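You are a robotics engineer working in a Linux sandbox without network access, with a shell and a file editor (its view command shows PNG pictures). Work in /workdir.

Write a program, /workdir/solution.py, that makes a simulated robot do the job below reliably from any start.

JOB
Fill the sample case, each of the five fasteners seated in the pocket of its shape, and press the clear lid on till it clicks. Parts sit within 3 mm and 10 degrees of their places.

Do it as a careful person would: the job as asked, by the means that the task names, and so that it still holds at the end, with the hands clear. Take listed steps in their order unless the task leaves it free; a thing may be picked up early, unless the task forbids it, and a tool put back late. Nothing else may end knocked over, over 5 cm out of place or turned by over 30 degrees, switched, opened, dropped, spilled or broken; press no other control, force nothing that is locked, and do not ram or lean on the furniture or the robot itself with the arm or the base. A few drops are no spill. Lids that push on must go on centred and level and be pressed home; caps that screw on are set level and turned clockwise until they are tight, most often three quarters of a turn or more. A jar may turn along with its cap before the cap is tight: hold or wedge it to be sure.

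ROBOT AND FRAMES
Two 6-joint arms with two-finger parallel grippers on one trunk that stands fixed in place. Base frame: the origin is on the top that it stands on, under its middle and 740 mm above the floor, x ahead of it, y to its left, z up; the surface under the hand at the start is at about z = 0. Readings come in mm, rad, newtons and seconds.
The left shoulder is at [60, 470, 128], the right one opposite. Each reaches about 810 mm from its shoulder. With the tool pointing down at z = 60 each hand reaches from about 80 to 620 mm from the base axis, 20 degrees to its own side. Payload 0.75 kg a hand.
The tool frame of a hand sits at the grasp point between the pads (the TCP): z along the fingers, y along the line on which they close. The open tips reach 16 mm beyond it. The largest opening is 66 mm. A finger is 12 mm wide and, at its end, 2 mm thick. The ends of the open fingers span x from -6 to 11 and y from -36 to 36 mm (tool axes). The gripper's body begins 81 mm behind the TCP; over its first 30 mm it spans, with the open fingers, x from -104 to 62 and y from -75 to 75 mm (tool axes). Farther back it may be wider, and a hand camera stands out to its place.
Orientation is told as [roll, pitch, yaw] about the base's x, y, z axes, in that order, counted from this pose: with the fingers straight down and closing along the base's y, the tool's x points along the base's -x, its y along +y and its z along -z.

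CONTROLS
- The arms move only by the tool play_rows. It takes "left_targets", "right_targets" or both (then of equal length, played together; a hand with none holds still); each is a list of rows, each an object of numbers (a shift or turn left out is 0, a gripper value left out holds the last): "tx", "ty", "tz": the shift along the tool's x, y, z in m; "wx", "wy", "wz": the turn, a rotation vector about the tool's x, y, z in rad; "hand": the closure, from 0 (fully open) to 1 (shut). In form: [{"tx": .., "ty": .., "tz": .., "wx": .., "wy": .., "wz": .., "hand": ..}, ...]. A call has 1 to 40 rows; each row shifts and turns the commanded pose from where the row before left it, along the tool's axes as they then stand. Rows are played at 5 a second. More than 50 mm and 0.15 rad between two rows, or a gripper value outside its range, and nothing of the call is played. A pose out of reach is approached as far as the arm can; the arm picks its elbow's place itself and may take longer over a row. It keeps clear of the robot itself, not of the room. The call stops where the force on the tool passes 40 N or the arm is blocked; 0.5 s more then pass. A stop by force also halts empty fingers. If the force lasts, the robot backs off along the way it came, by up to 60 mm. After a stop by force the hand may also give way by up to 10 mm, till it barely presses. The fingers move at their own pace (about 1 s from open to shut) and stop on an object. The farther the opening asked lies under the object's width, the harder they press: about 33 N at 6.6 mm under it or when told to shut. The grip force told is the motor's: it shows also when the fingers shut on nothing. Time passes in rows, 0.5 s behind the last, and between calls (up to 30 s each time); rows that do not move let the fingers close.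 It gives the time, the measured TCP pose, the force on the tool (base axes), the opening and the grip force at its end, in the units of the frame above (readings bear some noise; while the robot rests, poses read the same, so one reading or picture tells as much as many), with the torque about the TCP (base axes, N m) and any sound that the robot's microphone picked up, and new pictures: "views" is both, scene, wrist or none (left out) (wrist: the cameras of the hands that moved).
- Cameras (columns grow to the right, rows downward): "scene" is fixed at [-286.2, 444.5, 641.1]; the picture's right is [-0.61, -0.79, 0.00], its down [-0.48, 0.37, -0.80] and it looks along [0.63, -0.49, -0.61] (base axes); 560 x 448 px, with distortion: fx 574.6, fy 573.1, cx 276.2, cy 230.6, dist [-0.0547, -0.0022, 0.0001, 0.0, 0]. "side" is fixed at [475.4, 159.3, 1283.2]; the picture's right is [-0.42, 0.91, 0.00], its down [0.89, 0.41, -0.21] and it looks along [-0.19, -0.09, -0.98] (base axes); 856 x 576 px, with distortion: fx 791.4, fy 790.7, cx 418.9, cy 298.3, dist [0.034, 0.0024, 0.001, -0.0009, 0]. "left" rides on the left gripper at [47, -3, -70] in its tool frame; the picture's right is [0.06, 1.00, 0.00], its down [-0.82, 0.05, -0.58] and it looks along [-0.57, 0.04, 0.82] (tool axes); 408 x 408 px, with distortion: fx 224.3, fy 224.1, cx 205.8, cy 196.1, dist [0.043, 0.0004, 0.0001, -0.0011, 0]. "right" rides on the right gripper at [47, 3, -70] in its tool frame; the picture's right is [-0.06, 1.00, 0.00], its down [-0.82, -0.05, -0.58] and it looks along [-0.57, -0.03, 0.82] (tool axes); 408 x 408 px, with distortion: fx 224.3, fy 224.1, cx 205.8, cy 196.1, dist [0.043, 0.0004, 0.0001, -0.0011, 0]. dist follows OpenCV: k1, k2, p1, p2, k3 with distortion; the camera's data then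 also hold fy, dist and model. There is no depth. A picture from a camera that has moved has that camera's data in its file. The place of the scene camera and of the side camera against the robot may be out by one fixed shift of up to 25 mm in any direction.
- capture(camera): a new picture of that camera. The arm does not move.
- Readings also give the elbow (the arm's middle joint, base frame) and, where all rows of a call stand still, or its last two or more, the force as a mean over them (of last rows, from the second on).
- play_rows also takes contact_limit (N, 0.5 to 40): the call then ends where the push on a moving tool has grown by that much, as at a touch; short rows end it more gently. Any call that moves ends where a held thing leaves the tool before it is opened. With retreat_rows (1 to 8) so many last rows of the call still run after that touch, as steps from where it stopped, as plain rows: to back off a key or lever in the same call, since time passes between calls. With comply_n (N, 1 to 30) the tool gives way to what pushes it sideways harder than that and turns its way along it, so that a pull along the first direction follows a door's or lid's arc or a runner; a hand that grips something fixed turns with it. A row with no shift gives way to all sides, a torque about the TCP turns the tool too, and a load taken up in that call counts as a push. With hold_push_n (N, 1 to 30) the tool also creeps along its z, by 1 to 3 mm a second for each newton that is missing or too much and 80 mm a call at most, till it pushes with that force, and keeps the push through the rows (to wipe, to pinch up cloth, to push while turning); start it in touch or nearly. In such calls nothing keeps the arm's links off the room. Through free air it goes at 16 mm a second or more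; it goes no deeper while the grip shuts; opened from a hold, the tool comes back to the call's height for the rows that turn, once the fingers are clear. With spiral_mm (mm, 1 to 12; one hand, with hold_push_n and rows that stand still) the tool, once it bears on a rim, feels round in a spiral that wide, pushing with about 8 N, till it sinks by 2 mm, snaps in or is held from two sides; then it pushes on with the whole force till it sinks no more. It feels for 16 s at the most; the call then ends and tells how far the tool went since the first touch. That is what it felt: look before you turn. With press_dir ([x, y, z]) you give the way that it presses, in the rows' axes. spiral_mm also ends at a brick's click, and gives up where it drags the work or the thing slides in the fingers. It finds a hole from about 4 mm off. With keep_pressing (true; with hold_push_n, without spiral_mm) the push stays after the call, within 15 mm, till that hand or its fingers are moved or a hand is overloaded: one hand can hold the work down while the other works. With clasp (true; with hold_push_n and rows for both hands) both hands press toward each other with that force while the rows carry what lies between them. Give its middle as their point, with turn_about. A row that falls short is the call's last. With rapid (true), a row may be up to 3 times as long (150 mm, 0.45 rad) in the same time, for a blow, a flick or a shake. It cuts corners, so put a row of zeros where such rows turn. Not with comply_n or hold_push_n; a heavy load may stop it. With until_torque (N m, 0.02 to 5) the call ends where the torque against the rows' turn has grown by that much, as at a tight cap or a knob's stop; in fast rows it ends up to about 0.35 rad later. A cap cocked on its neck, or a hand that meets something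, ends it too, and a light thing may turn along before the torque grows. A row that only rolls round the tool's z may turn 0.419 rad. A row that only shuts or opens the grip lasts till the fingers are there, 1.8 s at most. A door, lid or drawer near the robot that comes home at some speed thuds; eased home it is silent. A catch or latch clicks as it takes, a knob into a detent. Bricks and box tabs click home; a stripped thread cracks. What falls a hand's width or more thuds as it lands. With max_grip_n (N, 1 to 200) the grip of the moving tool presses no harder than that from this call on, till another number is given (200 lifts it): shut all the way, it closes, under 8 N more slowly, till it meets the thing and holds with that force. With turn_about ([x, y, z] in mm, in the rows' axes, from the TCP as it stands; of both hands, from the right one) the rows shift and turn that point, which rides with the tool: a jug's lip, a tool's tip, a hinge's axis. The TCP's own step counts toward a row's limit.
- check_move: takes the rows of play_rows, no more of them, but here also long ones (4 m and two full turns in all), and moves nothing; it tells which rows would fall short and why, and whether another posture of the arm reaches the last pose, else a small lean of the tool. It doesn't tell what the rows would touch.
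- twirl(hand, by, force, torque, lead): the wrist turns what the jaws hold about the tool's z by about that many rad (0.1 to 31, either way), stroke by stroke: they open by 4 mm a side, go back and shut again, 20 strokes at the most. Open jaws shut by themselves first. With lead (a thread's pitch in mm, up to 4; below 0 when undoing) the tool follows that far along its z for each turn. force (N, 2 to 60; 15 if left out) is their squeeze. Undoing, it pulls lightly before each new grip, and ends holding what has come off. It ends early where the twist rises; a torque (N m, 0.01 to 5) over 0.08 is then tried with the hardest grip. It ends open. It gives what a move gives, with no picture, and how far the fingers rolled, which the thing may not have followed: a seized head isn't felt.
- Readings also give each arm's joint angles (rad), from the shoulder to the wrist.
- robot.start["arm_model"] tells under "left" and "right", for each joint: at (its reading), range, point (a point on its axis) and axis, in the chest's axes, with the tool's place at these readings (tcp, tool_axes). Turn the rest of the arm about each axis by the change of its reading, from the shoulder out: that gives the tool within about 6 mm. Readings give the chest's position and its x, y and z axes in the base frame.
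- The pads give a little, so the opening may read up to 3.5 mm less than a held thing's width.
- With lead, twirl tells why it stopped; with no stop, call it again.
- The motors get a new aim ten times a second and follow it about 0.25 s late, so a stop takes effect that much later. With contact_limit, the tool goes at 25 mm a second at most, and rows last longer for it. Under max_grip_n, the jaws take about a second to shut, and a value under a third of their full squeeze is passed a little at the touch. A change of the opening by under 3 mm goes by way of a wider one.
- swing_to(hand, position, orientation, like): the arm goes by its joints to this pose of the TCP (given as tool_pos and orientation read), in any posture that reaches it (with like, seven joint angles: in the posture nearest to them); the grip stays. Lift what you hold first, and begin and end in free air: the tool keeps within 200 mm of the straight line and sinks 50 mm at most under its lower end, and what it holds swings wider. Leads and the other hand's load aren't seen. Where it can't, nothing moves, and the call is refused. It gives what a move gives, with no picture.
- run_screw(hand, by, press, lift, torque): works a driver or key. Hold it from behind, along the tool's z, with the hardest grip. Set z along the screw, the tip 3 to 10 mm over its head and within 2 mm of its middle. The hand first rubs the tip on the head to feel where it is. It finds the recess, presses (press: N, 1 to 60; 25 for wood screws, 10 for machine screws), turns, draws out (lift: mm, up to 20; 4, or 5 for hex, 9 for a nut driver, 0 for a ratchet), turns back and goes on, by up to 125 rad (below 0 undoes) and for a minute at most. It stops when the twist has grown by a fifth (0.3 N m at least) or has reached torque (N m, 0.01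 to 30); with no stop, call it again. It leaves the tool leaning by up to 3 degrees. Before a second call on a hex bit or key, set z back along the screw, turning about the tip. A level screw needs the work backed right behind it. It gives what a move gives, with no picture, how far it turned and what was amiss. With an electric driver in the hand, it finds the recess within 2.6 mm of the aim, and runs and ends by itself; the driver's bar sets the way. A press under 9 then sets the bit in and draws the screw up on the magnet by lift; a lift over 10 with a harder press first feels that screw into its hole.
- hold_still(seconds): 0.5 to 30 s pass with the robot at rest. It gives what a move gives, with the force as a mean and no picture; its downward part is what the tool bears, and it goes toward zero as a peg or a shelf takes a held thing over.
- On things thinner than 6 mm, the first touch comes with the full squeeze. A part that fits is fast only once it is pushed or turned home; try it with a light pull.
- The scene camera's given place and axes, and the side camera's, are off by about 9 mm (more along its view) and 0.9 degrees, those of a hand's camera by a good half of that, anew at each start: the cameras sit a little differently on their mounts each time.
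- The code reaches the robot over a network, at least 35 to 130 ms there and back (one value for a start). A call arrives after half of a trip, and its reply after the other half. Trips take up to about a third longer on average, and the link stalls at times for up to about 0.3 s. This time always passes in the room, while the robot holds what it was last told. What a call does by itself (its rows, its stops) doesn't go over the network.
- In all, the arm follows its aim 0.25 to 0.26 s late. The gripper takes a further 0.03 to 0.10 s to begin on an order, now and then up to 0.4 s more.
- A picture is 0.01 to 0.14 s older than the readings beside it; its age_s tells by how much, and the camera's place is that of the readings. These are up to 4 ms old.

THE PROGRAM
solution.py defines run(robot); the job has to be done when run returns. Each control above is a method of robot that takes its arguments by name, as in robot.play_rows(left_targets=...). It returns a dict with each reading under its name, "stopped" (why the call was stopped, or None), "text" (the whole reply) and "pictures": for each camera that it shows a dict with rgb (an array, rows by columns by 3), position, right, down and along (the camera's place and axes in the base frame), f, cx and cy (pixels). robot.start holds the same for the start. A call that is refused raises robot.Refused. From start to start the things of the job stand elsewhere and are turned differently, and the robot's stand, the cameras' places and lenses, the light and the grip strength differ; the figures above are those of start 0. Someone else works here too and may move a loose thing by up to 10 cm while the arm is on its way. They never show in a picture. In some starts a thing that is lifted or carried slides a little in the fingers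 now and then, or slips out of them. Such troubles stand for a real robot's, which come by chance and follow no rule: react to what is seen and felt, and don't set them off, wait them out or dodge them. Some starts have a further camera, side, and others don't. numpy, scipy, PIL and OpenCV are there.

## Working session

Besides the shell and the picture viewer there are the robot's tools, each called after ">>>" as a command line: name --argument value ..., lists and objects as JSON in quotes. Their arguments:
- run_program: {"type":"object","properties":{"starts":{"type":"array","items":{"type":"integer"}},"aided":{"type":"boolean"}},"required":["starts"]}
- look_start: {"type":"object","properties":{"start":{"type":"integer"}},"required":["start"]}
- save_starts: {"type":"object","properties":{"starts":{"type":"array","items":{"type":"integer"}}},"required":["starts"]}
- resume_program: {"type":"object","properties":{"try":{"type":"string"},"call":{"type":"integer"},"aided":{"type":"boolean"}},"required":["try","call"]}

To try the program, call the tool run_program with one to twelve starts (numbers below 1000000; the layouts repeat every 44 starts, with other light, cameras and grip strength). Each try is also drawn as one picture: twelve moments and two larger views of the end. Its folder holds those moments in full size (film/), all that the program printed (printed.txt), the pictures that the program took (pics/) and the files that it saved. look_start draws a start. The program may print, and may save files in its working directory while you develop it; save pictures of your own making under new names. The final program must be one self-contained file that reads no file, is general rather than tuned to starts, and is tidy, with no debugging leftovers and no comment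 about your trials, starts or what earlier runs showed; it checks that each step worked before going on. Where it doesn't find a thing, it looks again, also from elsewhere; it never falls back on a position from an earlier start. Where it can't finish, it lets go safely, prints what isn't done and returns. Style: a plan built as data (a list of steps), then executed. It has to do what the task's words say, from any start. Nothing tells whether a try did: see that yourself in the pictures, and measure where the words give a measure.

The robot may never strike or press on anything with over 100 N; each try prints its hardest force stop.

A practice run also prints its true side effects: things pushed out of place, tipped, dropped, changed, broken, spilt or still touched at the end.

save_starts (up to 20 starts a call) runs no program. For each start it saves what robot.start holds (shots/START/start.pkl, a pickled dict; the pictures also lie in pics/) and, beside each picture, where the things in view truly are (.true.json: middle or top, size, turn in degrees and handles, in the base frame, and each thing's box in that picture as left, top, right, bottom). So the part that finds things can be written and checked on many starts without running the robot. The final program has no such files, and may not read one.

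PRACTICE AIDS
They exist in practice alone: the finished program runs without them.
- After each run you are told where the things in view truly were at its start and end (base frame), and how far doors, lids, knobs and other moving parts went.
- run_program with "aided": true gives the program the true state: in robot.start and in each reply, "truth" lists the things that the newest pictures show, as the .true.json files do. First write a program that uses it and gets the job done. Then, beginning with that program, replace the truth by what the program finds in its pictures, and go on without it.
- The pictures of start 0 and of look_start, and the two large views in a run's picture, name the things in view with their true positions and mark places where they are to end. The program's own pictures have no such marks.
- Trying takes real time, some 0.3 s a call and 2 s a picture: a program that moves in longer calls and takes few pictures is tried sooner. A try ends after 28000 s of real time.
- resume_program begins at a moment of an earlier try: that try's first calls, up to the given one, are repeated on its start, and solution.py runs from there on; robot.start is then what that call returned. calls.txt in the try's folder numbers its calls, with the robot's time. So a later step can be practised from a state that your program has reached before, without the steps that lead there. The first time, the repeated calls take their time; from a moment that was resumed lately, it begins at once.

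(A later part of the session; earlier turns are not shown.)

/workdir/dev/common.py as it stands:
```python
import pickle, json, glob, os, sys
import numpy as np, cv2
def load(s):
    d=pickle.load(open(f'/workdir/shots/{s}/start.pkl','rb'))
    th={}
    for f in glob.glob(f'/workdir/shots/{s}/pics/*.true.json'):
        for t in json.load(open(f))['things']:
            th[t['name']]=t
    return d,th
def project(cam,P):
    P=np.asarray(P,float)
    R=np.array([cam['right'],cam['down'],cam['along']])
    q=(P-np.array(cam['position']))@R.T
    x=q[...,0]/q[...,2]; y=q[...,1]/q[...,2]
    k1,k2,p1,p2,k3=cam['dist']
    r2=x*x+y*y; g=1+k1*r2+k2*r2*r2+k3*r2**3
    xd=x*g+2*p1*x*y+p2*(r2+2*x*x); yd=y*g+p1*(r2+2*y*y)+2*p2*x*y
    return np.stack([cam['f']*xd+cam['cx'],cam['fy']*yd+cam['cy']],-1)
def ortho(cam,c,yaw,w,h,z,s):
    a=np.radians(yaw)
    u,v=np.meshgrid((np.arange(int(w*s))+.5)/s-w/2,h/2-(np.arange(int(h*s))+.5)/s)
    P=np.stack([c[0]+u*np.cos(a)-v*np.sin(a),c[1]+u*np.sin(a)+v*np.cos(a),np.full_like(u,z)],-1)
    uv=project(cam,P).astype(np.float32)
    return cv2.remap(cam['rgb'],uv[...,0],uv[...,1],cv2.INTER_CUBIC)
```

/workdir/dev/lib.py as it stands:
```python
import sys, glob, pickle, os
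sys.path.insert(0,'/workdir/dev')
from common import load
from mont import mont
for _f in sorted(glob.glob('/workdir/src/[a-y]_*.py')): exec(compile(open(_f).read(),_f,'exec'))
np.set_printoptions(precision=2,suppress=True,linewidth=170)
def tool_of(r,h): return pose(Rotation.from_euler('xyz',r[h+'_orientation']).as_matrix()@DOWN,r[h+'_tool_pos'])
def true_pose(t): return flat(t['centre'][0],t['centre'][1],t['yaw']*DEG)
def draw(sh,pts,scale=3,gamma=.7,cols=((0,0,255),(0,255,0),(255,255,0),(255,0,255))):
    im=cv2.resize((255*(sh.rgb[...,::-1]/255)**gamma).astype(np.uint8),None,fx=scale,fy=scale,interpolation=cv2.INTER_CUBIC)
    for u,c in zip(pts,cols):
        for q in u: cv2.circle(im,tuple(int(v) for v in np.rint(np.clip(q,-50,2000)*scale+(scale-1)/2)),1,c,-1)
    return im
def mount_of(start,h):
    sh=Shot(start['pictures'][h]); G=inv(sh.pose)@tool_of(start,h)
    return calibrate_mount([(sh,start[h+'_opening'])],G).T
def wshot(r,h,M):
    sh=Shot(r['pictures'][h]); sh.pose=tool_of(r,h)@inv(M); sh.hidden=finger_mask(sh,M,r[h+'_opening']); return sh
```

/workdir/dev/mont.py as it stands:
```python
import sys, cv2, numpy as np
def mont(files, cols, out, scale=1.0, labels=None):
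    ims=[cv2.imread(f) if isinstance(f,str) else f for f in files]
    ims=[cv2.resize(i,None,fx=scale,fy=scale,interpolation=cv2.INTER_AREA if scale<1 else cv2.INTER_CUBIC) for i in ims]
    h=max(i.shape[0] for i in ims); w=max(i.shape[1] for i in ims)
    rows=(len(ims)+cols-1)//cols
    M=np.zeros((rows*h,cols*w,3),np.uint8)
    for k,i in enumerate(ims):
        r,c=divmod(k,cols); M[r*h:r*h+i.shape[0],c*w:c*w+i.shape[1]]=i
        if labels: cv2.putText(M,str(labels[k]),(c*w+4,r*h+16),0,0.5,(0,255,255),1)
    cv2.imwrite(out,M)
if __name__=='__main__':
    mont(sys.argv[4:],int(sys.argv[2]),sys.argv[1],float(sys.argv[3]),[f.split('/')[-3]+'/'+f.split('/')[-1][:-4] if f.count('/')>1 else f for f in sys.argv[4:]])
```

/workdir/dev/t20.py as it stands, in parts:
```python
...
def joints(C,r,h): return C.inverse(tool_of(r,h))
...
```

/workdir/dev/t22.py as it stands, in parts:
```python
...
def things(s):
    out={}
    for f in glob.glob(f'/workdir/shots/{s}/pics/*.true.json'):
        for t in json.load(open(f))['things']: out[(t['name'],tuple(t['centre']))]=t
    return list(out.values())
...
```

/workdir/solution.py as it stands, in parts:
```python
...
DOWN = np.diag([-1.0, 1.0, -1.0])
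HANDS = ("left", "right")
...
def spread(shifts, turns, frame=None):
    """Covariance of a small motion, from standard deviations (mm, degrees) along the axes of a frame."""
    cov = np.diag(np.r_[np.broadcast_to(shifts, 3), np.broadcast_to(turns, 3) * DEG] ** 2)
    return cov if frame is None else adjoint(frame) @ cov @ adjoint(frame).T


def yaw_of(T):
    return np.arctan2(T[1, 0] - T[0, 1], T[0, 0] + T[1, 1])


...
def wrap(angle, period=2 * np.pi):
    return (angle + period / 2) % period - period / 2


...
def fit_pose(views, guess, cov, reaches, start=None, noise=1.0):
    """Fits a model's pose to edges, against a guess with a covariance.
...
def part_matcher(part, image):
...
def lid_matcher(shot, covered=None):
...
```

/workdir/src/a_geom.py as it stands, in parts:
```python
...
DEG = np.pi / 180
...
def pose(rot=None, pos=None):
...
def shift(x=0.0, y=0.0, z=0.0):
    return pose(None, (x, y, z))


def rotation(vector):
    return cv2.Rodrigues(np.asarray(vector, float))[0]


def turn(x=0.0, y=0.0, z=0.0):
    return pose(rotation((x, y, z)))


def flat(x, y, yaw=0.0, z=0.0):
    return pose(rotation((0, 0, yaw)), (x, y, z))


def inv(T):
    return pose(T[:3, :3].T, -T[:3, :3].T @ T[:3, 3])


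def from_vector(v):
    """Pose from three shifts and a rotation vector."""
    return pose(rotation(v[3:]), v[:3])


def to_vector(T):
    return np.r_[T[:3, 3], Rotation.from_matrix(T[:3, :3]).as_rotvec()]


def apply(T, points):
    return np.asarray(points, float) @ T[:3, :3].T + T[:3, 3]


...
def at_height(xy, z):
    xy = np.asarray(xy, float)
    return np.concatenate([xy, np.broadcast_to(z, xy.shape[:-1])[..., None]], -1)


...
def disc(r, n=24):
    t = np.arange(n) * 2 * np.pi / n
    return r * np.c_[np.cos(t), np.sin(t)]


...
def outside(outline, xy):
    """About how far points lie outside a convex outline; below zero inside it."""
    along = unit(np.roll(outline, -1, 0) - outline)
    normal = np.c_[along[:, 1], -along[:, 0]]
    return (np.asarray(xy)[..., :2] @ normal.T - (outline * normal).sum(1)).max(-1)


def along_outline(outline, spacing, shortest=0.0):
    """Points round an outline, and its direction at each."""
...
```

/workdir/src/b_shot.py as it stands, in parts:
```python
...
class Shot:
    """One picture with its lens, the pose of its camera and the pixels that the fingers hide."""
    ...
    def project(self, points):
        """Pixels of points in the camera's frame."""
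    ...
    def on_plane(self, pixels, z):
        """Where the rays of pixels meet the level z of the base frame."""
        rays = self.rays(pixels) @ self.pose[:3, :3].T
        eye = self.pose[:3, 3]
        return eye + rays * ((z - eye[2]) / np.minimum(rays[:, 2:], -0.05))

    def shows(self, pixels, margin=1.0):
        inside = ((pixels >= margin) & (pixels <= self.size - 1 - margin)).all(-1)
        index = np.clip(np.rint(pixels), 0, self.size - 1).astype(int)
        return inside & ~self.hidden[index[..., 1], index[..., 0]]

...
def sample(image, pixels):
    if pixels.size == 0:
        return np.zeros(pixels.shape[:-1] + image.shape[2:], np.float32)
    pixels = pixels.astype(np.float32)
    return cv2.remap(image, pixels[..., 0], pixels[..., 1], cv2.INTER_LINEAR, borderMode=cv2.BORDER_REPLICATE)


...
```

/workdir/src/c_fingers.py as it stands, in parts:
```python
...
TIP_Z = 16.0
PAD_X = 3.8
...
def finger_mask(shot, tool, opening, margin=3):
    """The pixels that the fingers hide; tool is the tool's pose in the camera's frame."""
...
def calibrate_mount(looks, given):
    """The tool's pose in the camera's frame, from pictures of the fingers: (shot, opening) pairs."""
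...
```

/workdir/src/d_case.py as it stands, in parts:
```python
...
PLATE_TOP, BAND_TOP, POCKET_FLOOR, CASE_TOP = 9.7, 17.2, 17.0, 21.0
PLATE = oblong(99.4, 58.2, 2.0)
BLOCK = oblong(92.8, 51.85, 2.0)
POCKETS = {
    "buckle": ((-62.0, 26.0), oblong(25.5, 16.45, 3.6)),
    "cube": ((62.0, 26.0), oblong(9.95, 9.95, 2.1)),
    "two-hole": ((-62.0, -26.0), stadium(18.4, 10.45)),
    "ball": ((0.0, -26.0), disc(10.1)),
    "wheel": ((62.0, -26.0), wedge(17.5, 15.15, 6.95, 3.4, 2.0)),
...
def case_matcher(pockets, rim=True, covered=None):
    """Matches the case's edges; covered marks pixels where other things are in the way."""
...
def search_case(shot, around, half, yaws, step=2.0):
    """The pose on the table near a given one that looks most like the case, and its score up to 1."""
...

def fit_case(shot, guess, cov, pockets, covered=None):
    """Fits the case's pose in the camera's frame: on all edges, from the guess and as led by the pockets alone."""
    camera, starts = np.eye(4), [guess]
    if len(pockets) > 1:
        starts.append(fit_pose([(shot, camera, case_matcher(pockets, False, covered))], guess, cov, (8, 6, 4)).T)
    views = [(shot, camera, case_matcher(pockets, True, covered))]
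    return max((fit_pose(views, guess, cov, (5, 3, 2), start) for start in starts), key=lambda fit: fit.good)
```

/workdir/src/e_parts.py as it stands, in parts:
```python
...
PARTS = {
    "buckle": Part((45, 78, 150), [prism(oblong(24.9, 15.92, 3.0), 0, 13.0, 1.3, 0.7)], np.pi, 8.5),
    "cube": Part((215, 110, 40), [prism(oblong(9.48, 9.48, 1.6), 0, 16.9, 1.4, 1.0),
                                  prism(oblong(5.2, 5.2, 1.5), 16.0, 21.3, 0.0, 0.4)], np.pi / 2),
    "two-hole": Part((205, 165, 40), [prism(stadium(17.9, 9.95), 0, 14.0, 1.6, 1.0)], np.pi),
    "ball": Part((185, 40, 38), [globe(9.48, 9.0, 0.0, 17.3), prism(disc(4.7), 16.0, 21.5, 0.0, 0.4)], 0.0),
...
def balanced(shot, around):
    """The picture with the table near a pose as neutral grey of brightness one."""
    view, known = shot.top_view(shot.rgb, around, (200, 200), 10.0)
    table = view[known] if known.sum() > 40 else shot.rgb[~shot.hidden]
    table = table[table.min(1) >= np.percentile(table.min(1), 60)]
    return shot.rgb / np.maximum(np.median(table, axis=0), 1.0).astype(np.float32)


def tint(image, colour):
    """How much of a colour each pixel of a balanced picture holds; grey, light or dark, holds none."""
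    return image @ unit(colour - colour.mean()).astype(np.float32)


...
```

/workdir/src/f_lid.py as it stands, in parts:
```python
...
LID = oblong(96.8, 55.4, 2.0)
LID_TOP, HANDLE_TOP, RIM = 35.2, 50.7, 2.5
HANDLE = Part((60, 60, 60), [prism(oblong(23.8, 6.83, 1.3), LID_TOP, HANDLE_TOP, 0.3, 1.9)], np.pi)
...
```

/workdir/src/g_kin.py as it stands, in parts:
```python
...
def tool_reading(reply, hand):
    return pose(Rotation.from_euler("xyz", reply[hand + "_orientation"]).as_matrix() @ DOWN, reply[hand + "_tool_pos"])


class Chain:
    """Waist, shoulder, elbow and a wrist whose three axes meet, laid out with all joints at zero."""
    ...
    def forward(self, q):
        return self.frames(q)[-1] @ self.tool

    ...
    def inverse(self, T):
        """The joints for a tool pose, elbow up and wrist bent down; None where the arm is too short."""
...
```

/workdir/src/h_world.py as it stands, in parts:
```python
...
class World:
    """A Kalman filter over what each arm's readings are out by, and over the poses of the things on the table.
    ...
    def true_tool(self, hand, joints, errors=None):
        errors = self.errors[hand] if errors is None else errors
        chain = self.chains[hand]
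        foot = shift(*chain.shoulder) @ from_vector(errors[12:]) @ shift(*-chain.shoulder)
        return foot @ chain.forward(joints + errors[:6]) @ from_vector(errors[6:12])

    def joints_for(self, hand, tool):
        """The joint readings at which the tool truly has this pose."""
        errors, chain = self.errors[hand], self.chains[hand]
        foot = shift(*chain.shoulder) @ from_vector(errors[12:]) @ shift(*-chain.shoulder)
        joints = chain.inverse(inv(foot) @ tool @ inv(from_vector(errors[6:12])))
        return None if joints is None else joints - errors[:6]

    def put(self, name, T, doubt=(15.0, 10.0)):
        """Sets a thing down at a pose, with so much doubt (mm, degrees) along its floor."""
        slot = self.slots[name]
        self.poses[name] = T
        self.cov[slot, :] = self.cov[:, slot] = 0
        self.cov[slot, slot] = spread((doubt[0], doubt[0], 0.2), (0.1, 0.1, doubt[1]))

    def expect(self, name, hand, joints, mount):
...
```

```bash
cd /workdir && python - <<'E'
import sys; sys.path.insert(0,'dev')
from lib import *
np.set_printoptions(precision=1,suppress=True,linewidth=160)
st,_=load(39); C=Chain(st,'left')
o=pickle.load(open(f'runs/010_start39/out.pkl','rb'))
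tags=[]
for x in o:
    if x[0] not in tags: tags.append(x[0])
R=rotation((0,0,55*DEG))
for t in tags[1:]:
    e=np.array([R@(C.forward(x[2])[:3,3]-C.forward(x[1])[:3,3]) for x in o if x[0]==t])
    print(str(t).ljust(18),'rad',e[:,0],'tan',e[:,1],'z',e[:,2].mean().round(1),e[:,2].std().round(1))
E
```

```text
(220, 'desc4')     rad [1.7 2.6 1.3 1.8 1.6 1.6 1.1 2.6] tan [1.1 1.  0.8 1.8 2.  0.6 1.9 0.4] z 2.8 0.5
(220, 'desc1')     rad [ 1.6  2.6  2.5  2.7  1.6  2.8  1.9 -0.1] tan [1.9 1.8 1.9 1.5 1.3 0.1 0.5 1.5] z 3.6 0.7
(220, 'desc10')    rad [2.1 2.5 1.5 1.  2.4 2.5 1.6 2.6] tan [0.6 0.1 1.8 1.6 1.4 2.1 1.2 2.3] z 3.4 0.6
(220, 'side')      rad [-2.3 -2.  -3.9 -3.6 -3.7 -3.3 -2.4 -3.9] tan [3.2 3.4 4.1 2.3 2.1 2.  3.5 3.3] z -0.8 0.6
(220, 'w_step')    rad [-0.6 -0.1 -0.8  1.  -0.3  0.2  1.  -0.2] tan [2.5 3.2 3.6 2.5 2.8 3.1 3.3 3.5] z -0.7 0.1
(220, 'w_ramp')    rad [ 0.2 -0.1  0.8  1.2  1.4  1.2  1.4  0.7] tan [2.4 3.1 3.  3.3 3.9 2.7 3.6 3.2] z -0.6 0.4
(220, 'w_dith')    rad [0.3 0.5 0.8 1.5 1.6 1.2 1.9 1.9] tan [3.4 1.8 1.8 2.5 1.7 2.7 2.8 3.1] z -0.6 0.1
(220, 'w_dith2')   rad [1.8 0.7 0.8 0.9 1.8 1.3 1.8 1.4] tan [1.3 2.4 2.  3.  2.1 2.2 2.3 2.3] z -1.2 0.6
(220, 'shoulder')  rad [1.7 1.3 1.3 1.6 1.6 1.6 1.4 1.4] tan [2.4 2.4 2.6 2.5 2.4 2.8 2.2 2.3] z 0.8 0.3
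(220, 'rest')      rad [1.4 1.3] tan [2.3 2.4] z 0.5 0.1
(380, 'desc4')     rad [2.6 2.4 2.2 2.4 2.1 2.3 2.6 2.3] tan [2.8 2.4 3.3 3.  2.  3.5 3.1 2.5] z 3.9 0.4
(380, 'desc1')     rad [0.4 1.1 3.7 2.1 1.8 1.8 0.7 2.9] tan [3.1 2.2 2.6 4.  1.  2.5 3.8 2.4] z 3.9 0.3
(380, 'desc10')    rad [2.5 2.2 3.  2.8 2.9 2.5 2.1 2.4] tan [2.5 3.1 3.  2.8 2.8 2.2 2.3 2.1] z 3.2 0.5
(380, 'side')      rad [-2.4 -3.7 -2.8 -1.3 -1.9 -2.7 -1.9 -2.1] tan [4.6 2.  3.9 4.6 2.6 3.1 3.5 3.1] z -0.6 0.4
(380, 'w_step')    rad [0.5 1.4 2.5 1.4 2.4 1.4 1.6 2.1] tan [3.5 2.8 3.  3.  2.4 2.1 4.  3.6] z -0.8 0.2
(380, 'w_ramp')    rad [0.7 1.8 2.2 2.4 2.1 2.1 2.1 2.4] tan [3.  3.6 2.8 2.3 2.  3.2 3.3 2.7] z -1.2 0.2
(380, 'w_dith')    rad [ 0.5  1.2 -0.   0.7  0.9  0.4  0.4  1.3] tan [3.6 2.8 2.9 3.4 3.  3.3 3.7 3.3] z -1.6 0.1
(380, 'w_dith2')   rad [0.3 1.8 1.1 1.3 0.7 0.1 1.  0.2] tan [3.  3.5 2.  2.8 2.8 1.9 1.8 2.6] z -1.8 0.3
(380, 'shoulder')  rad [0.6 1.  0.7 0.8 1.5 1.4 1.7 1.3] tan [2.7 2.6 2.5 2.4 2.4 2.5 2.4 2.1] z 1.5 0.8
(380, 'rest')      rad [1.2 1.1] tan [2.1 2.1] z 1.6 0.0
(540, 'desc4')     rad [1.9 1.1 0.9 1.1 0.6 2.2 1.4 0.1] tan [3.1 0.2 2.7 1.3 3.3 0.8 3.  2.3] z 0.3 4.4
(540, 'desc1')     rad [ 3.8  1.9  0.8  1.1  0.1 -0.2  1.3  0.2] tan [0.9 1.5 2.8 3.  0.7 1.2 1.3 2.1] z -4.5 5.7
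(540, 'desc10')    rad [2.1 1.5 0.9 0.9 1.4 1.7 1.4 0.8] tan [2.7 2.1 1.4 1.9 3.1 2.4 2.2 1.4] z -2.0 2.2
(540, 'side')      rad [-2.2 -1.5 -1.  -1.1 -1.4 -0.7 -1.1 -1.7] tan [4.5 4.1 4.4 4.4 4.5 4.1 4.7 5. ] z -0.5 0.5
(540, 'w_step')    rad [0.8 2.  3.2 0.9 2.  2.2 0.5 0.7] tan [4.1 3.9 4.  3.1 3.2 3.5 3.6 4.3] z -1.9 1.2
(540, 'w_ramp')    rad [ 1.1  0.1  0.8 -0.3  1.   0.5 -0.7  0.4] tan [4.3 3.9 3.4 3.3 2.9 2.8 3.5 3.1] z -4.4 0.9
(540, 'w_dith')    rad [-0.8 -0.8 -0.7  0.4 -0.6 -0.8  0.5 -0.7] tan [1.9 2.9 2.2 2.1 2.2 2.5 2.5 2.3] z -5.5 1.5
(540, 'w_dith2')   rad [-0.5 -0.5 -0.4 -1.  -0.6 -0.1  0.4 -0.3] tan [1.9 1.7 2.  2.1 1.5 1.6 1.9 2. ] z -5.4 1.1
(540, 'shoulder')  rad [ 0.2 -1.1 -1.   0.2 -0.8 -0.5 -0.5  0. ] tan [2.  2.1 2.1 2.1 2.4 2.5 2.7 2.6] z 0.1 1.4
(540, 'rest')      rad [-0.3 -0.4] tan [2.6 2.7] z 0.3 0.2
```

```bash
cd /workdir && df -h . | tail -1 && ls runs/006_start39/pics | head -5 && head -5 runs/006_start39/calls.txt && python - <<'E'
import sys; sys.path.insert(0,'dev')
from lib import *
st,_=load(0); C=Chain(st,'left'); print(C.points, C.axes, C.tool, C.wrist_in_tool)
C=Chain(st,'right'); print(C.points[:3], C.axes)
L=pickle.load(open('runs/006_start39/log.pkl','rb'))
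r=L[3][1]; print(r.keys()); print(r['text'][:1200]); print({k:(v if k!='rgb' else 0) for k,v in r['pictures']['left'].items()})
E
```

```text
/dev/vda        252G  2.1G   80G   3% /
000_left.json
000_left.png
000_right.json
000_right.png
000_scene.json
1 2.0 s play_rows
2 5.2 s play_rows
3 9.6 s play_rows
4 11.8 s play_rows
5 13.9 s play_rows
[[ 60.   469.8   80.1 ]
 [ 60.   469.8  128.1 ]
 [119.56 469.86 428.16]
 [119.57 469.82 628.14]
 [119.57 469.87 728.13]
 [119.58 469.77 832.85]] [[ 0.  0. -1.]
 [-0.  1. -0.]
 [-0.  1.  0.]
 [ 0. -0. -1.]
 [ 0.  1. -0.]
 [ 0.  0. -1.]] [[  1.     0.    -0.   119.46]
 [ -0.     1.    -0.   469.81]
 [  0.     0.     1.   927.86]
 [  0.     0.     0.     1.  ]] [  -0.06   -0.16 -199.73]
[[  59.9  -469.9    80.  ]
 [  59.9  -469.9   128.  ]
 [ 119.46 -469.89  428.08]] [[ 0.  0.  1.]
 [ 0.  1. -0.]
 [ 0.  1. -0.]
 [-0.  0.  1.]
 [ 0.  1.  0.]
 [-0. -0.  1.]]
dict_keys(['stopped', 'text', 'time', 'left_tool_pos', 'left_orientation', 'left_ft_force', 'left_mean force', 'left_wrist_torque', 'left_opening', 'left_finger_force', 'left_joint angles', 'left_elbow', 'right_tool_pos', 'right_orientation', 'right_ft_force', 'right_mean force', 'right_wrist_torque', 'right_opening', 'right_finger_force', 'right_joint angles', 'right_elbow', "left joints allow a turn about the tool's z of", 'chest position', 'chest axes', 'truth', 'pictures'])
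time: 9.6
left_tool_pos: [207.9, 28.3, 50.2]
left_orientation: [-0.003, 0.009, 2.663]
left_ft_force: [-0.8, 0.8, 1.9]
left_mean force: [0.38, -0.68, 2.82]
left_wrist_torque: [0.14, 0.14, 0.04]
left_opening: 66.0
left_finger_force: 0.0
left_joint angles: [1.251, 0.471, 0.0, 1.506, -0.01, 1.161, -2.365]
left_elbow: [119.0, 290.1, 368.1]
right_tool_pos: [250.4, -329.6, 229.0]
right_orientation: [-0.003, -0.002, 0.0]
right_ft_force: [3.1, 2.1, 0.6]
right_mean force: [3.0, 1.94, 0.66]
right_wrist_torque: [0.17, -0.14, 0.01]
right_opening: 66.0
right_finger_force: 0.1
right_joint angles: [0.639, -0.405, 0.0, 1.97, -0.005, 1.576, 0.639]
right_elbow: [8.8, -508.0, 427.0]
left joints allow a turn about the tool's z of: [0.698, -5.411]
chest position: [0.1, -0.2, 127.9]
chest axes: [[1.0, 0.0, 0.0], [0.0, 1.0, 0.0], [0.0, 0.0, 1.0]]
{'position': array([249.2,   8.7, 119.5]), 'right': array([-0.4 , -0.91, -0.  ]), 'down': array([-0.75,  0.33,  0.57]), 'along': array([-0.52,  0.23, -0.82]), 'f': 224.3, 'cx': 205.8, 'cy': 196.1, 'fy': 224.1, 'dist': array([ 0.04,  0.  ,  0.  , -0.  ,  0.  ]), 'model': 'radial', 'age_s': 0.039, 'rgb': 0}
```

```bash
cd /workdir && cat > src/i_arm.py <<'E'
# ---------------------------------------------------------------- moving an arm

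FULL_OPENING = 66.0


class Trouble(Exception):
    """A step didn't come off."""


def between(A, B, share):
    """The pose so far along the straight way from A to B."""
    step = to_vector(inv(A) @ B)
    return A @ from_vector(share * step)


class Arm:
    """One arm, its camera, and what it holds.

    Its joints stick: each follows its aim only once that has crossed a dead band.
    """

    def __init__(self, robot, hand, world):
        self.robot, self.hand, self.world, self.chain = robot, hand, world, world.chains[hand]
        self.read(robot.start)
        self.aim, self.taken_up = self.joints, np.zeros(6)
        self.first_shot = Shot(robot.start["pictures"][hand])
        self.mount = inv(self.first_shot.pose) @ tool_reading(robot.start, hand)
        self.calibrated = False
        self.load = self.load_pose = None

    def read(self, reply):
        self.reply = reply
        self.opening = reply[self.hand + "_opening"]
        self.joints = self.chain.inverse(tool_reading(reply, self.hand))

    @property
    def tool(self):
        return self.world.true_tool(self.hand, self.joints)

    def radius(self, T):
        return np.linalg.norm(T[:2, 3] - self.chain.shoulder[:2])

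    def solve(self, tool):
        return self.world.joints_for(self.hand, tool)

    def dead_band(self):
        """Half of each joint's dead band; the shoulder's grows with the weight that it bears."""
        return np.array([2.5, 2.0 + 0.018 * self.radius(self.chain.forward(self.joints)), 7.0, 3.5, 4.0, 3.5]) / 1000

    def line(self, start, end):
        """Joints along the straight way between two tool poses; None where it leaves the arm's reach."""
        count = 2 + int(np.linalg.norm(end[:3, 3] - start[:3, 3]) / 15)
        path = [self.solve(between(start, end, share)) for share in np.linspace(0, 1, count)]
        return None if any(q is None for q in path) else np.array(path)

    def paced(self, path, pace):
        """Aims along a path, so spaced that the tool goes at most pace mm in a row."""
        fine = np.concatenate([np.linspace(a, b, 4, endpoint=False) for a, b in zip(path, path[1:])] + [path[-1:]])
        poses = [self.chain.forward(q) for q in fine]
        steps = np.array([to_vector(inv(a) @ b) for a, b in zip(poses, poses[1:])])
        turns = np.maximum(np.linalg.norm(steps[:, 3:], axis=1), np.abs(np.diff(fine, axis=0)).max(1))
        effort = np.r_[0, np.cumsum(np.maximum(np.linalg.norm(steps[:, :3], axis=1) / pace, turns / 0.135) + 1e-9)]
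        marks = np.linspace(0, effort[-1], int(np.ceil(effort[-1])) + 1)[1:]
        return np.array([np.interp(marks, effort, column) for column in fine.T]).T

    def rows(self, aims):
        poses = [self.chain.forward(q) for q in [self.aim, *aims]]
        steps = [to_vector(inv(a) @ b) / (1000, 1000, 1000, 1, 1, 1) for a, b in zip(poses, poses[1:])]
        return [dict(zip(("tx", "ty", "tz", "wx", "wy", "wz"), step.tolist())) for step in steps]

    def send(self, aims, opening=None, **options):
        """Plays joint aims, one a row; tells why the arm was stopped, if it was."""
        for first in range(0, len(aims), 40):
            rows = self.rows(aims[first:first + 40])
            if opening is not None:
                rows[0]["hand"] = float(np.clip(1 - opening / FULL_OPENING, 0, 1))
            band = self.dead_band()
            for aim in aims[first:first + 40]:
                self.aim, self.taken_up = aim, np.clip(self.taken_up + aim - self.aim, -band, band)
            self.read(self.robot.play_rows(**{self.hand + "_targets": rows}, **options))
            if self.reply["stopped"] or np.abs(self.aim - self.joints).max() > 0.15:
                self.aim, self.taken_up = self.joints, np.zeros(6)
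            if self.reply["stopped"]:
                return self.reply["stopped"]
        return None

    def follow(self, path, pace, opening=None):
        """Goes along a path of joints through free air."""
        band = self.dead_band()
        aims = self.paced(np.r_[[self.aim], path[1:] - (0, 0.5 * band[1], 0, 0, 0, 0)], pace)
        stopped = self.send(np.r_[aims, aims[-1:]], opening)
        if stopped:
            raise Trouble(stopped)

    def glide(self, goal, pace=8.0, opening=None, **options):
        """Goes straight from where the tool is to a pose, taking up each joint's dead band first."""
        path = self.line(self.tool, goal)
        if path is None:
            raise Trouble("the pose is out of reach")
        change = path[-1] - path[0]
        slack = np.where(np.abs(change) > 0.0008, np.sign(change) * self.dead_band() - self.taken_up, 0.0)
        path = path - path[0] + self.aim + slack
        return self.send(self.paced(path, pace), opening, **options)

    def miss(self, goal):
        """How far the fingertips are from where they would be at a tool pose."""
        tips = (PAD_X, 0.0, TIP_Z)
        return apply(self.tool, tips) - apply(goal, tips)

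    def settle(self, goal, sideways, upright, tries=5, pace=8.0):
        """Glides to a pose again and again, till the fingertips are that near it."""
        for _ in range(tries):
            miss = self.miss(goal)
            askew = np.linalg.norm(to_vector(inv(goal) @ self.tool)[3:])
            if np.hypot(*miss[:2]) < sideways and abs(miss[2]) < upright and askew < 0.02 * sideways + 0.005:
                return True
            stopped = self.glide(goal, pace)
            if stopped:
                raise Trouble(stopped)
        return False

    def set_fingers(self, opening):
        self.send([self.aim] * 2, opening)
        for _ in range(3):
            before = self.opening
            self.send([self.aim])
            if abs(self.opening - before) < 0.3:
                break

    def look(self):
        reply = self.robot.capture(camera=self.hand)
        self.read(reply)
        shot = Shot(reply["pictures"][self.hand])
        if not self.calibrated:
            first = self.first_shot, self.robot.start[self.hand + "_opening"]
            self.mount, self.calibrated = calibrate_mount([first, (shot, self.opening)], self.mount).T, True
        shot.joints, shot.pose = self.joints, self.tool @ inv(self.mount)
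        shot.hidden = finger_mask(shot, self.mount, self.opening)
        return shot


E
cat > src/j_room.py <<'E'
# ---------------------------------------------------------------- room for the arms

BODY = np.array([(x, y, z) for x in np.linspace(-104, 62, 7) for y in np.linspace(-75, 75, 6) for z in (-81, -140)]
                + [(x, y, -64) for x in (35, 62) for y in (-20, 20)])
ELBOW_ROOM = 122.0
TALL = 125.0


def finger_points(opening):
    return np.array([(x, side * (opening / 2 + y), TIP_Z - back)
                     for back in (0, 10, 22, 38, 60) for side in (-1, 1)
                     for x in (-1.1 - 0.37 * back, 8.7 + 0.2 * back) for y in (0.1 * back, 2.2 + 0.43 * back)])


class Room:
    """What stands about, as upright prisms, and how hard a pose is for an arm among them."""

    def __init__(self, world):
        self.world = world
        self.tall = []
        self.fixed = [(disc(48, 12), 95.0), (disc(24, 12), 2000.0)]
        for chain in world.chains.values():
            self.fixed += [(disc(98, 12) + chain.shoulder[:2], 14.0), (disc(60, 12) + chain.shoulder[:2], 175.0)]

    def prisms(self, without=()):
        out = self.fixed + [(outline, TALL) for outline in self.tall]
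        for name, T in self.world.poses.items():
            for outline, top in SOLIDS[name] if name not in without else ():
                out.append((apply(T, at_height(outline, 0.0))[:, :2], T[2, 3] + top))
        return out

    @staticmethod
    def gap(points, prisms):
        return min(np.maximum(outside(outline, points), points[:, 2] - top).min() for outline, top in prisms)

    def clearance(self, tool, opening, prisms, load=None):
        """The least gap between the hand, with the points of its load, and the prisms."""
        body = apply(tool, BODY)
        points = np.r_[body, apply(tool, finger_points(opening))]
        if load is not None:
            points = np.r_[points, apply(tool, load)]
        return min(self.gap(points, prisms), body[:, 2].min() - 12)

    @staticmethod
    def strain(arm, joints, spare=0.12):
        """What a posture costs; no end of it near a joint's limit or where a wall beside the robot might be met."""
        if joints is None:
            return np.inf
        chain = arm.chain
        margins = np.minimum(joints - chain.limits[:, 0], chain.limits[:, 1] - joints)
        frames = chain.frames(joints)
        tool = frames[-1] @ chain.tool
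        stretch = np.linalg.norm(apply(tool, chain.wrist_in_tool) - chain.shoulder)
        upper_arm = apply(frames[1], chain.shoulder + [(-20, -45, 300), (-20, 45, 300)])
        outward = np.abs(np.r_[upper_arm, apply(tool, BODY)][:, 1]).max() - abs(chain.shoulder[1])
        if margins.min() < spare or joints[4] < 2.5 * spare or stretch > 604 - 60 * spare or outward > ELBOW_ROOM + 6 - 50 * spare:
            return np.inf
        return (max(stretch - 510, 0) / 45) ** 2 + (max(0.4 - margins.min(), 0) / 0.3) ** 2 + (max(0.8 - joints[4], 0) / 0.4) ** 2

    def cost(self, arm, tool, opening, prisms, ample=12.0):
        strain = self.strain(arm, arm.solve(tool))
        if strain == np.inf:
            return strain
        gap = self.clearance(tool, opening, prisms)
        return np.inf if gap < 0.2 * ample else strain + (2.5 * max(1 - gap / ample, 0)) ** 2

    def route(self, arm, goal):
        """A path of joints to a pose: up, across above what is in the way, and down. None where there is none."""
        prisms = self.prisms([arm.load])
        load = None if arm.load is None else apply(arm.load_pose, HULLS[arm.load])
        start, opening = arm.tool, max(arm.opening, FULL_OPENING * (load is None))
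        lowest = [apply(T, finger_points(opening) if load is None else load)[:, 2].min() for T in (start, goal)]
        for height in (68, 100, 150, 210):
            above = [shift(z=max(height - low, 0)) @ T for low, T in zip(lowest, (start, goal))]
            up, down = arm.line(start, above[0]), arm.line(above[1], goal)
            if up is None or down is None:
                continue
            for corners in self.ways_across(arm, up[-1], down[0]):
                across = self.kept_up(arm, corners, min(T[2, 3] for T in above))
                gaps = [self.clearance(arm.world.true_tool(arm.hand, q), opening, prisms, load) for q in across]
                if min(gaps) >= min(18.0, gaps[0] - 2, gaps[-1] - 2) and all(self.strain(arm, q, 0.02) < np.inf for q in across[1:]):
                    return np.r_[up, across[1:-1], down]
        return None

    @staticmethod
    def ways_across(arm, start, end):
        """The direct way, and ways round by an easy posture."""
        yield [start, end]
        for waist in ((start[0] + end[0]) / 2, 0.7):
            yield [start, np.array([waist, 0.1, 1.55, 0.0, 1.5, (start[5] + end[5]) / 2]), end]

    @staticmethod
    def kept_up(arm, corners, height):
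        """A fine path through corners, raised where the tool would sink under a height."""
        path = [corners[0]]
        for a, b in zip(corners, corners[1:]):
            for q in np.linspace(a, b, 2 + int((np.abs(b - a) / (0.06, 0.08, 0.1, 0.2, 0.2, 0.25)).max()))[1:]:
                tool = arm.world.true_tool(arm.hand, q)
                raised = arm.solve(shift(z=max(height - tool[2, 3], 0)) @ tool)
                path.append(q if raised is None or np.abs(raised - q).max() > 1 else raised)
        return np.array(path)


E
cat > src/f_solids.py <<'E'
# ---------------------------------------------------------------- all things as obstacles and as loads

def footprint(part):
    return cv2.convexHull(part.corners[:, :2].astype(np.float32))[:, 0].astype(float)


SOLIDS = {name: [(footprint(part), part.size[2])] for name, part in PARTS.items()}
SOLIDS["case"] = [(PLATE, CASE_TOP)]
SOLIDS["lid"] = [(LID, LID_TOP), (footprint(HANDLE), HANDLE_TOP)]
HULLS = {name: np.concatenate([at_height(along_outline(solids[0][0], 25.0)[0], z) for z in (0.0, solids[0][1])])
         for name, solids in SOLIDS.items()}


E
cat > src/k_spot.py <<'E'
# ---------------------------------------------------------------- spotting things in a whole picture

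CARDBOARD = np.array([170.0, 125.0, 80.0])
WAYS = disc(1.0, 32)


def hue_mask(image, colour, width, least):
    """The pixels whose hue is within so many degrees of a colour's and that are coloured enough."""
    smooth = cv2.GaussianBlur(image, (0, 0), 0.7)
    chroma = np.linalg.norm(smooth - smooth.mean(2, keepdims=True), axis=2)
    return (tint(smooth, colour) > np.cos(width * DEG) * chroma) & (chroma > least * smooth.mean(2) + 0.03)


def blobs(mask, least):
    """The convex hulls of a mask's patches of at least so many pixels."""
    contours, _ = cv2.findContours(mask.astype(np.uint8), cv2.RETR_EXTERNAL, cv2.CHAIN_APPROX_SIMPLE)
    return [cv2.convexHull(c)[:, 0].astype(float) for c in contours if cv2.contourArea(c) >= least]


def extents(pixels):
    return (pixels @ WAYS.T).max(0)


def poses_filling(part, shot, hull, floor_at):
    """Poses at which a part fills a blob, each with the misfit of the outlines as a share of its size, best first."""
    wanted, middle = extents(hull) + 0.5, hull.mean(0)
    height = part.corners[:, 2].mean()
    place = shot.on_plane(middle, height)[0]
    floor = floor_at(place[:2])
    place, found = shot.on_plane(middle, floor + height)[0], []
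    for yaw in np.arange(0, max(part.period, 0.1), 7.5 * DEG):
        T = flat(place[0], place[1], yaw, floor)
        for _ in range(2):
            gap = wanted - extents(shot.project(apply(inv(shot.pose) @ T, part.corners)))
            slide = 2 * gap @ WAYS / len(WAYS)
            T = shift(*np.diff(shot.on_plane([middle, middle + slide], floor + height), axis=0)[0]) @ T
        rest = gap - WAYS @ slide
        found.append((np.hypot(rest.std(), 0.5 * rest.mean()) / (wanted.mean() + 3), T))
    return sorted(found, key=lambda item: item[0])


def spot_part(part, shot, mask, floor_at):
    """For each blob that might be the part: its poses, best first. The likeliest blob comes first."""
    found = []
    for hull in blobs(mask & ~shot.hidden, 12):
        place = shot.on_plane(hull.mean(0), part.corners[:, 2].mean())[0]
        radius = extents(hull).mean() * apply(inv(shot.pose), place)[2] / shot.focal[0]
        if 0.55 < 2 * radius / part.size.mean() < 2.0 and -80 < place[0] < 720 and abs(place[1]) < 620:
            found.append(poses_filling(part, shot, hull, floor_at))
    return sorted((poses for poses in found if poses[0][0] < 0.2), key=lambda poses: poses[0][0])


def spot(name, shot, around, floor_at):
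    """Poses in the base frame that a thing might have in a picture, each with its misfit, in groups by place."""
    if name == "case":
        T, score = search_case(shot, flat(*around[:2, 3]), (260, 260), np.arange(0, 360, 6) * DEG, 4.0)
        found = [search_case(shot, T @ turn(z=flip), (8, 8), np.arange(-4, 4.1, 1.0) * DEG) for flip in (0, np.pi)]
        found = sorted(((0.15 * (1 - score), T) for T, score in found), key=lambda item: item[0])
        return [found] if score > 0.2 else []
    image = balanced(shot, around)
    if name == "lid":
        return spot_part(HANDLE, shot, cv2.GaussianBlur(image.max(2), (0, 0), 0.7) < 0.6, lambda xy: 0.0)
    return spot_part(PARTS[name], shot, hue_mask(image, PARTS[name].colour, 12, 0.45), floor_at)


def tall_things(shots):
    """Outlines on the table that hold the cartons: the places that no picture shows to be free of them."""
    step = 10.0
    grid = np.stack(np.meshgrid(np.arange(0, 900, step), np.arange(-700, 700, step)), -1)
    covered, free = np.zeros((2,) + grid.shape[:2], bool)
    for shot in shots:
        mask = hue_mask(balanced(shot, flat(*shot.pose[:2, 3])), CARDBOARD, 14, 0.2) & ~shot.hidden
        filled = np.zeros(mask.shape, np.uint8)
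        for hull in blobs(cv2.morphologyEx(mask.astype(np.uint8), cv2.MORPH_OPEN, np.ones((3, 3))), 900):
            cv2.fillConvexPoly(filled, hull.astype(np.int32), 1)
        pixels = shot.project(apply(inv(shot.pose), at_height(grid, 0.0)))
        seen, brown = shot.shows(pixels, 3), sample(cv2.dilate(filled, np.ones((5, 5))), pixels) > 0
        covered |= seen & brown
        free |= seen & ~brown & (sample(shot.grey, pixels) > 0.45 * np.median(shot.grey[~shot.hidden]))
    return [grid[0, 0] + step * hull for hull in blobs(covered & ~free, 20)]


E
python - <<'E'
import sys; sys.path.insert(0,'/workdir/dev')
from lib import *
print({k:[len(o) for o,_ in v] for k,v in SOLIDS.items()},{k:len(v) for k,v in HULLS.items()})
print(outside(SOLIDS['cube'][0][0],np.array([[0,0],[20,0.]])))
E
```

```text
{'buckle': [8], 'cube': [8], 'two-hole': [18], 'ball': [36], 'wheel': [8], 'case': [8], 'lid': [8, 8]} {'buckle': 16, 'cube': 16, 'two-hole': 36, 'ball': 72, 'wheel': 16, 'case': 52, 'lid': 52}
[-9.48 10.52]
```

```bash
cd /workdir && python - <<'E'
import re
s=open('src/h_world.py').read()
s=s.replace('''    def put(self, name, T, doubt=(15.0, 10.0)):
        """Sets a thing down at a pose, with so much doubt (mm, degrees) along its floor."""
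        slot = self.slots[name]
        self.poses[name] = T
        self.cov[slot, :] = self.cov[:, slot] = 0
        self.cov[slot, slot] = spread((doubt[0], doubt[0], 0.2), (0.1, 0.1, doubt[1]))
''','''    def put(self, name, T, slide=15.0, twist=10.0):
        """Sets a thing down at a pose, with so much doubt (mm, degrees); off the table it may also lie aslant."""
        slot, (rise, tilt) = self.slots[name], (0.2, 0.1) if T[2, 3] < 5 else (2.5, 6.0)
        self.poses[name] = T
        self.cov[slot, :] = self.cov[:, slot] = 0
        self.cov[slot, slot] = spread((slide, slide, rise), (tilt, tilt, twist))

    def loosen(self, name, slide, twist):
        """Allows for a thing having been nudged."""
        self.cov[self.slots[name], self.slots[name]] += spread((slide, slide, 0.0), (0.0, 0.0, twist))
''')
open('src/h_world.py','w').write(s)
s=open('src/d_case.py').read()
s=s[:s.index('def fit_case')]+'''def fit_case(shot, guess, cov, start, pockets, covered):
    """Fits the case's pose in the camera's frame: on all edges, from the start and as led by the pockets alone."""
    camera, starts = np.eye(4), [start]
    if len(pockets) > 1:
        starts.append(fit_pose([(shot, camera, case_matcher(pockets, False, covered))], guess, cov, (8, 6, 4), start).T)
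    views = [(shot, camera, case_matcher(pockets, True, covered))]
    return max((fit_pose(views, guess, cov, (5, 3, 2), start) for start in starts), key=lambda fit: fit.good)


'''
open('src/d_case.py','w').write(s)
s=open('src/i_arm.py').read()
s=s.replace('''    def follow(self, path''','''    def allows(self, path, opening):
        """Whether the robot finds a path in reach and clear of itself."""
        rows = self.rows(path[np.unique(np.linspace(1, len(path) - 1, 30).astype(int))])
        rows[0]["hand"] = 1 - opening / FULL_OPENING
        try:
            return "fall short" not in self.robot.check_move(**{self.hand + "_targets": rows})["text"]
        except self.robot.Refused:
            return False

    def follow(self, path''')
open('src/i_arm.py','w').write(s)
E
cat > src/l_bench.py <<'E'
# ---------------------------------------------------------------- keeping track of the things

THINGS = ("case", "lid", *PARTS)
PERIODS = {"case": 2 * np.pi, "lid": np.pi, **{name: part.period for name, part in PARTS.items()}}
LEAST_SHARE = {"case": 0.6, "lid": 0.4, **dict.fromkeys(PARTS, 0.65)}
LOOK_FROM = {"case": 270.0, "lid": 260.0, **dict.fromkeys(PARTS, 190.0)}
SIGHT = np.array([-np.sin(25 * DEG), 0.0, np.cos(25 * DEG)])
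SURVEY = [(260, 330), (260, 30), (420, 180), (130, 230), (430, 420), (380, -120), (140, -120), (180, 460), (300, -330)]


def aligned(T, like, period):
    """Of the poses that look the same, the one that is turned most nearly like another."""
    off = wrap(yaw_of(like) - yaw_of(T))
    return T @ turn(z=off - wrap(off, period) if period else off)


def levelled(T, z):
    return flat(T[0, 3], T[1, 3], yaw_of(T), z)


def distinct(poses, period, most=3):
    """The best few of a blob's poses that differ in their turn."""
    out = []
    for misfit, T in poses:
        if misfit < 2 * poses[0][0] + 0.02 and all(abs(wrap(yaw_of(T) - yaw_of(U), period)) > 20 * DEG for U in out):
            out.append(T)
    return out[:most]


class Bench:
    """The arms and the things on the table, as the hands' cameras tell of them."""

    def __init__(self, robot):
        self.world = World({hand: Chain(robot.start, hand) for hand in HANDS}, (*THINGS, "guess"))
        self.poses = self.world.poses
        self.room = Room(self.world)
        self.arms = [Arm(robot, hand, self.world) for hand in HANDS]
        self.seated = {}
        self.wide_shots = []

    # ------------------------------------------------------------ getting about

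    def make_way(self, arm):
        """Parks the other arm on its own side."""
        for other in self.arms:
            if other is not arm:
                self.park(other)

    def park(self, arm):
        side = np.sign(arm.chain.shoulder[1])
        if arm.tool[1, 3] * side < 340 or arm.tool[2, 3] < 170:
            self.travel(arm, pose(DOWN, arm.chain.shoulder + (310, -50 * side, 110)))

    def travel(self, arm, goal, pace=42.0):
        path = self.room.route(arm, goal)
        if path is None:
            raise Trouble("no free way for the arm")
        arm.follow(path, pace, None if arm.load else FULL_OPENING)

    def viewpoints(self, arm, target, distance, prisms):
        """Tool poses whose camera looks at a point, each with its cost."""
        heading = np.arctan2(*(target - arm.chain.shoulder)[1::-1])
        for yaw in np.arange(-150, 181, 30) * DEG:
            for lean in np.array([-15, 0, 15, 30]) * DEG:
                rot = (turn(z=heading + yaw) @ pose(DOWN) @ turn(y=-lean))[:3, :3]
                tool = pose(rot, target - rot @ (inv(arm.mount)[:3, 3] + distance * SIGHT))
                cost = self.room.cost(arm, tool, FULL_OPENING, prisms, 35.0)
                if cost < np.inf:
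                    sight = target - np.linspace(60, distance, 8)[:, None] * (rot @ SIGHT)
                    cost += 5 * (self.room.gap(sight, prisms) < 12) + ((25 * DEG + lean) / (32 * DEG)) ** 2
                    yield cost + 0.3 * np.abs(arm.solve(tool) - arm.joints).max(), tool

    def look_at(self, xy, distance, arms=None, unlike=None):
        """Takes a picture of a place; with unlike, with the hand turned otherwise than in that pose."""
        target, prisms = np.r_[xy, 10.0], self.room.prisms()
        options = [(cost + (arm is not self.arms[0]), arm, tool) for arm in arms or self.arms
                   for cost, tool in self.viewpoints(arm, target, distance, prisms)
                   if unlike is None or np.linalg.norm(to_vector(inv(unlike) @ tool)[3:]) > 75 * DEG]
        for _, arm, tool in sorted(options, key=lambda option: option[0])[:12]:
            path = self.room.route(arm, tool)
            if path is not None:
                self.make_way(arm)
                if arm.allows(path, FULL_OPENING):
                    arm.follow(path, 42.0, None if arm.load else FULL_OPENING)
                    return arm, arm.look()
        return None, None

    # ------------------------------------------------------------ reading pictures

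    def floor_at(self, xy):
        for name, outline, top in (("lid", LID, LID_TOP), ("case", BLOCK, CASE_TOP - 2)):
            if name in self.poses and outside(outline, apply(inv(self.poses[name]), np.r_[xy, 0.0])) < 0:
                return self.poses[name][2, 3] + top
        return 0.0

    def fit(self, name, shot, guess, cov, start=None):
        """Fits a thing's pose in the camera's frame."""
        start = guess if start is None else start
        image = balanced(shot, levelled(shot.pose @ start, 0.0))
        if name == "case":
            chroma = np.ptp(cv2.GaussianBlur(image, (0, 0), 1.0), axis=2)
            coloured = cv2.dilate((chroma > 0.16).astype(np.uint8), np.ones((7, 7))) > 0
            return fit_case(shot, guess, cov, start, [part for part in POCKETS if part not in self.seated], coloured)
        match = lid_matcher(shot) if name == "lid" else part_matcher(PARTS[name], image)
        return fit_pose([(shot, np.eye(4), match)], guess, cov, (8, 5, 3, 2), start)

    def expect(self, name, arm, shot):
        return self.world.expect(name, arm.hand, shot.joints, arm.mount)

    def learn(self, expected, fit):
        self.world.learn(expected, fit)
        for name, place in self.seated.items():
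            self.poses[name] = self.poses["case"] @ place

    def track(self, name, arm, shot):
        """Refines the pose of a thing that shows where it is expected."""
        expected = self.expect(name, arm, shot)
        fit = self.fit(name, shot, *expected[:2])
        if fit.share >= LEAST_SHARE[name] and fit.good >= 15:
            self.learn(expected, fit)
            return True
        return False

    def observe(self, name, arm, shot):
        """Finds a thing anywhere in a picture and takes in its pose."""
        fits = []
        for poses in spot(name, shot, self.poses[name], self.floor_at)[:3]:
            for T in distinct(poses, PERIODS[name] or 1.0):
                self.world.put("guess", aligned(T, self.poses[name], PERIODS[name]), 6.0, 8.0)
                fits.append((self.fit(name, shot, *self.expect("guess", arm, shot)[:2]), self.poses.pop("guess")))
        fit, T = max(fits, key=lambda item: item[0].share * min(item[0].good, 60), default=(None, None))
        if fit is None or fit.share < LEAST_SHARE[name]:
            return False
        guess, cov, _ = self.expect(name, arm, shot)
        off = to_vector(inv(guess) @ fit.T)
        if off @ np.linalg.solve(cov + fit.cov, off) > 30:
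            self.world.put(name, levelled(shot.pose @ fit.T, T[2, 3]))
        expected = self.expect(name, arm, shot)
        self.learn(expected, self.fit(name, shot, *expected[:2], fit.T))
        return True

    # ------------------------------------------------------------ searching

    def sweep(self, names):
        """Takes wide pictures of one stretch of the table after another; gives what each shows of these things."""
        for xy in SURVEY:
            arm, shot = self.look_at(xy, 380.0)
            if shot is not None:
                self.wide_shots.append((arm, shot))
                yield {name: [poses[0] for poses in spot(name, shot, flat(*xy), self.floor_at)[:2]] for name in names}

    def survey(self):
        best = {}
        for count, sightings in enumerate(self.sweep(THINGS), 1):
            for name, found in sightings.items():
                if found and found[0][0] < best.get(name, np.inf):
                    best[name] = found[0][0]
                    self.world.put(name, found[0][1], 30.0, 40.0)
            if count >= 2 and len(best) == len(THINGS):
                break
        self.map_tall_things()

    def map_tall_things(self):
        for arm, shot in self.wide_shots:
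            shot.pose = self.world.true_tool(arm.hand, shot.joints) @ inv(arm.mount)
        self.room.tall = tall_things([shot for _, shot in self.wide_shots])

    def look_for(self, name, arms=None, unlike=None):
        arm, shot = self.look_at(self.poses[name][:2, 3], LOOK_FROM[name], arms, unlike)
        return arm if shot is not None and self.observe(name, arm, shot) else None

    def find(self, name):
        """Sees a thing from near by, where it was last or anywhere else; gives the arm that saw it."""
        arm = name in self.poses and self.look_for(name)
        if arm:
            return arm
        for sightings in self.sweep([name]):
            for _, T in sightings[name]:
                self.world.put(name, T, 30.0, 40.0)
                arm = self.look_for(name)
                if arm:
                    return arm
        self.poses.pop(name, None)
        raise Trouble(f"the {name} is nowhere to be seen")

    def tune(self, arm):
        """Learns what an arm's readings are out by from the case, seen from different sides."""
        for unlike in (False, True):
            if not self.look_for("case", [arm], arm.tool if unlike else None):
                self.find("case")
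        self.map_tall_things()


E
cat > dev/devlib.py <<'E'
import pickle, time
class Rec:
    """Records every call and reply (pictures without pixels) for offline replay."""
    def __init__(s,robot):
        s.robot=robot; s.start=robot.start; s.Refused=robot.Refused; s.log=[]; s.notes=[]; s.last=robot.start; s.truth={}
        s.note_truth(robot.start)
    def note_truth(s,r):
        for t in r.get('truth') or []: s.truth[t['name']]=t
    def __getattr__(s,name):
        def call(**kw):
            try: r=getattr(s.robot,name)(**kw)
            except s.Refused as e:
                s.log.append((name,kw,str(e))); raise
            s.log.append((name,kw,dict(r))); s.note_truth(r)
            if 'time' in r: s.last=r
            return r
        return call
    def save(s):
        pickle.dump(dict(start=dict(s.start),log=s.log,notes=s.notes),open('rec.pkl','wb'))
TN={'sample case':'case','two-hole stopper':'two-hole','ball stopper':'ball','wheel stopper':'wheel','strap buckle':'buckle','cube stopper':'cube','case lid':'lid'}
def vs_truth(rec,poses):
    out=[]
    for k,t in rec.truth.items():
        n=TN.get(k)
        if n:
            if n not in poses: out.append(n+':none'); continue
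            T=poses[n]; out.append('%s:(%.0f,%.0f,%.0f°)'%(n,T[0,3]-t['centre'][0],T[1,3]-t['centre'][1],wrap(yaw_of(T)-t['yaw']*DEG,PERIODS[n] or .01)/DEG))
    return ' '.join(sorted(out))
E
cat > dev/mk.sh <<'E'
#!/bin/bash
# experiment build: library + recorder + given file
cat /workdir/src/[a-y]_*.py /workdir/dev/devlib.py /workdir/dev/$1 > /workdir/solution.py
E
cat > dev/e7.py <<'E'
def run(robot):
    R=Rec(robot); B=Bench(R)
    try:
        B.survey(); print('survey t=%.0f'%R.last['time'],len(B.wide_shots),vs_truth(R,B.poses))
        B.tune(B.arms[0]); print('tall',[(t.min(0),t.max(0)) for t in B.room.tall])
        for n in THINGS[1:]:
            try: B.find(n)
            except Trouble as e: print(e)
        print('found t=%.0f'%R.last['time'],vs_truth(R,B.poses))
    finally: R.save()
E
bash dev/mk.sh e7.py && python -c "import ast;ast.parse(open('/workdir/solution.py').read())"
```

```text
(no output)
```

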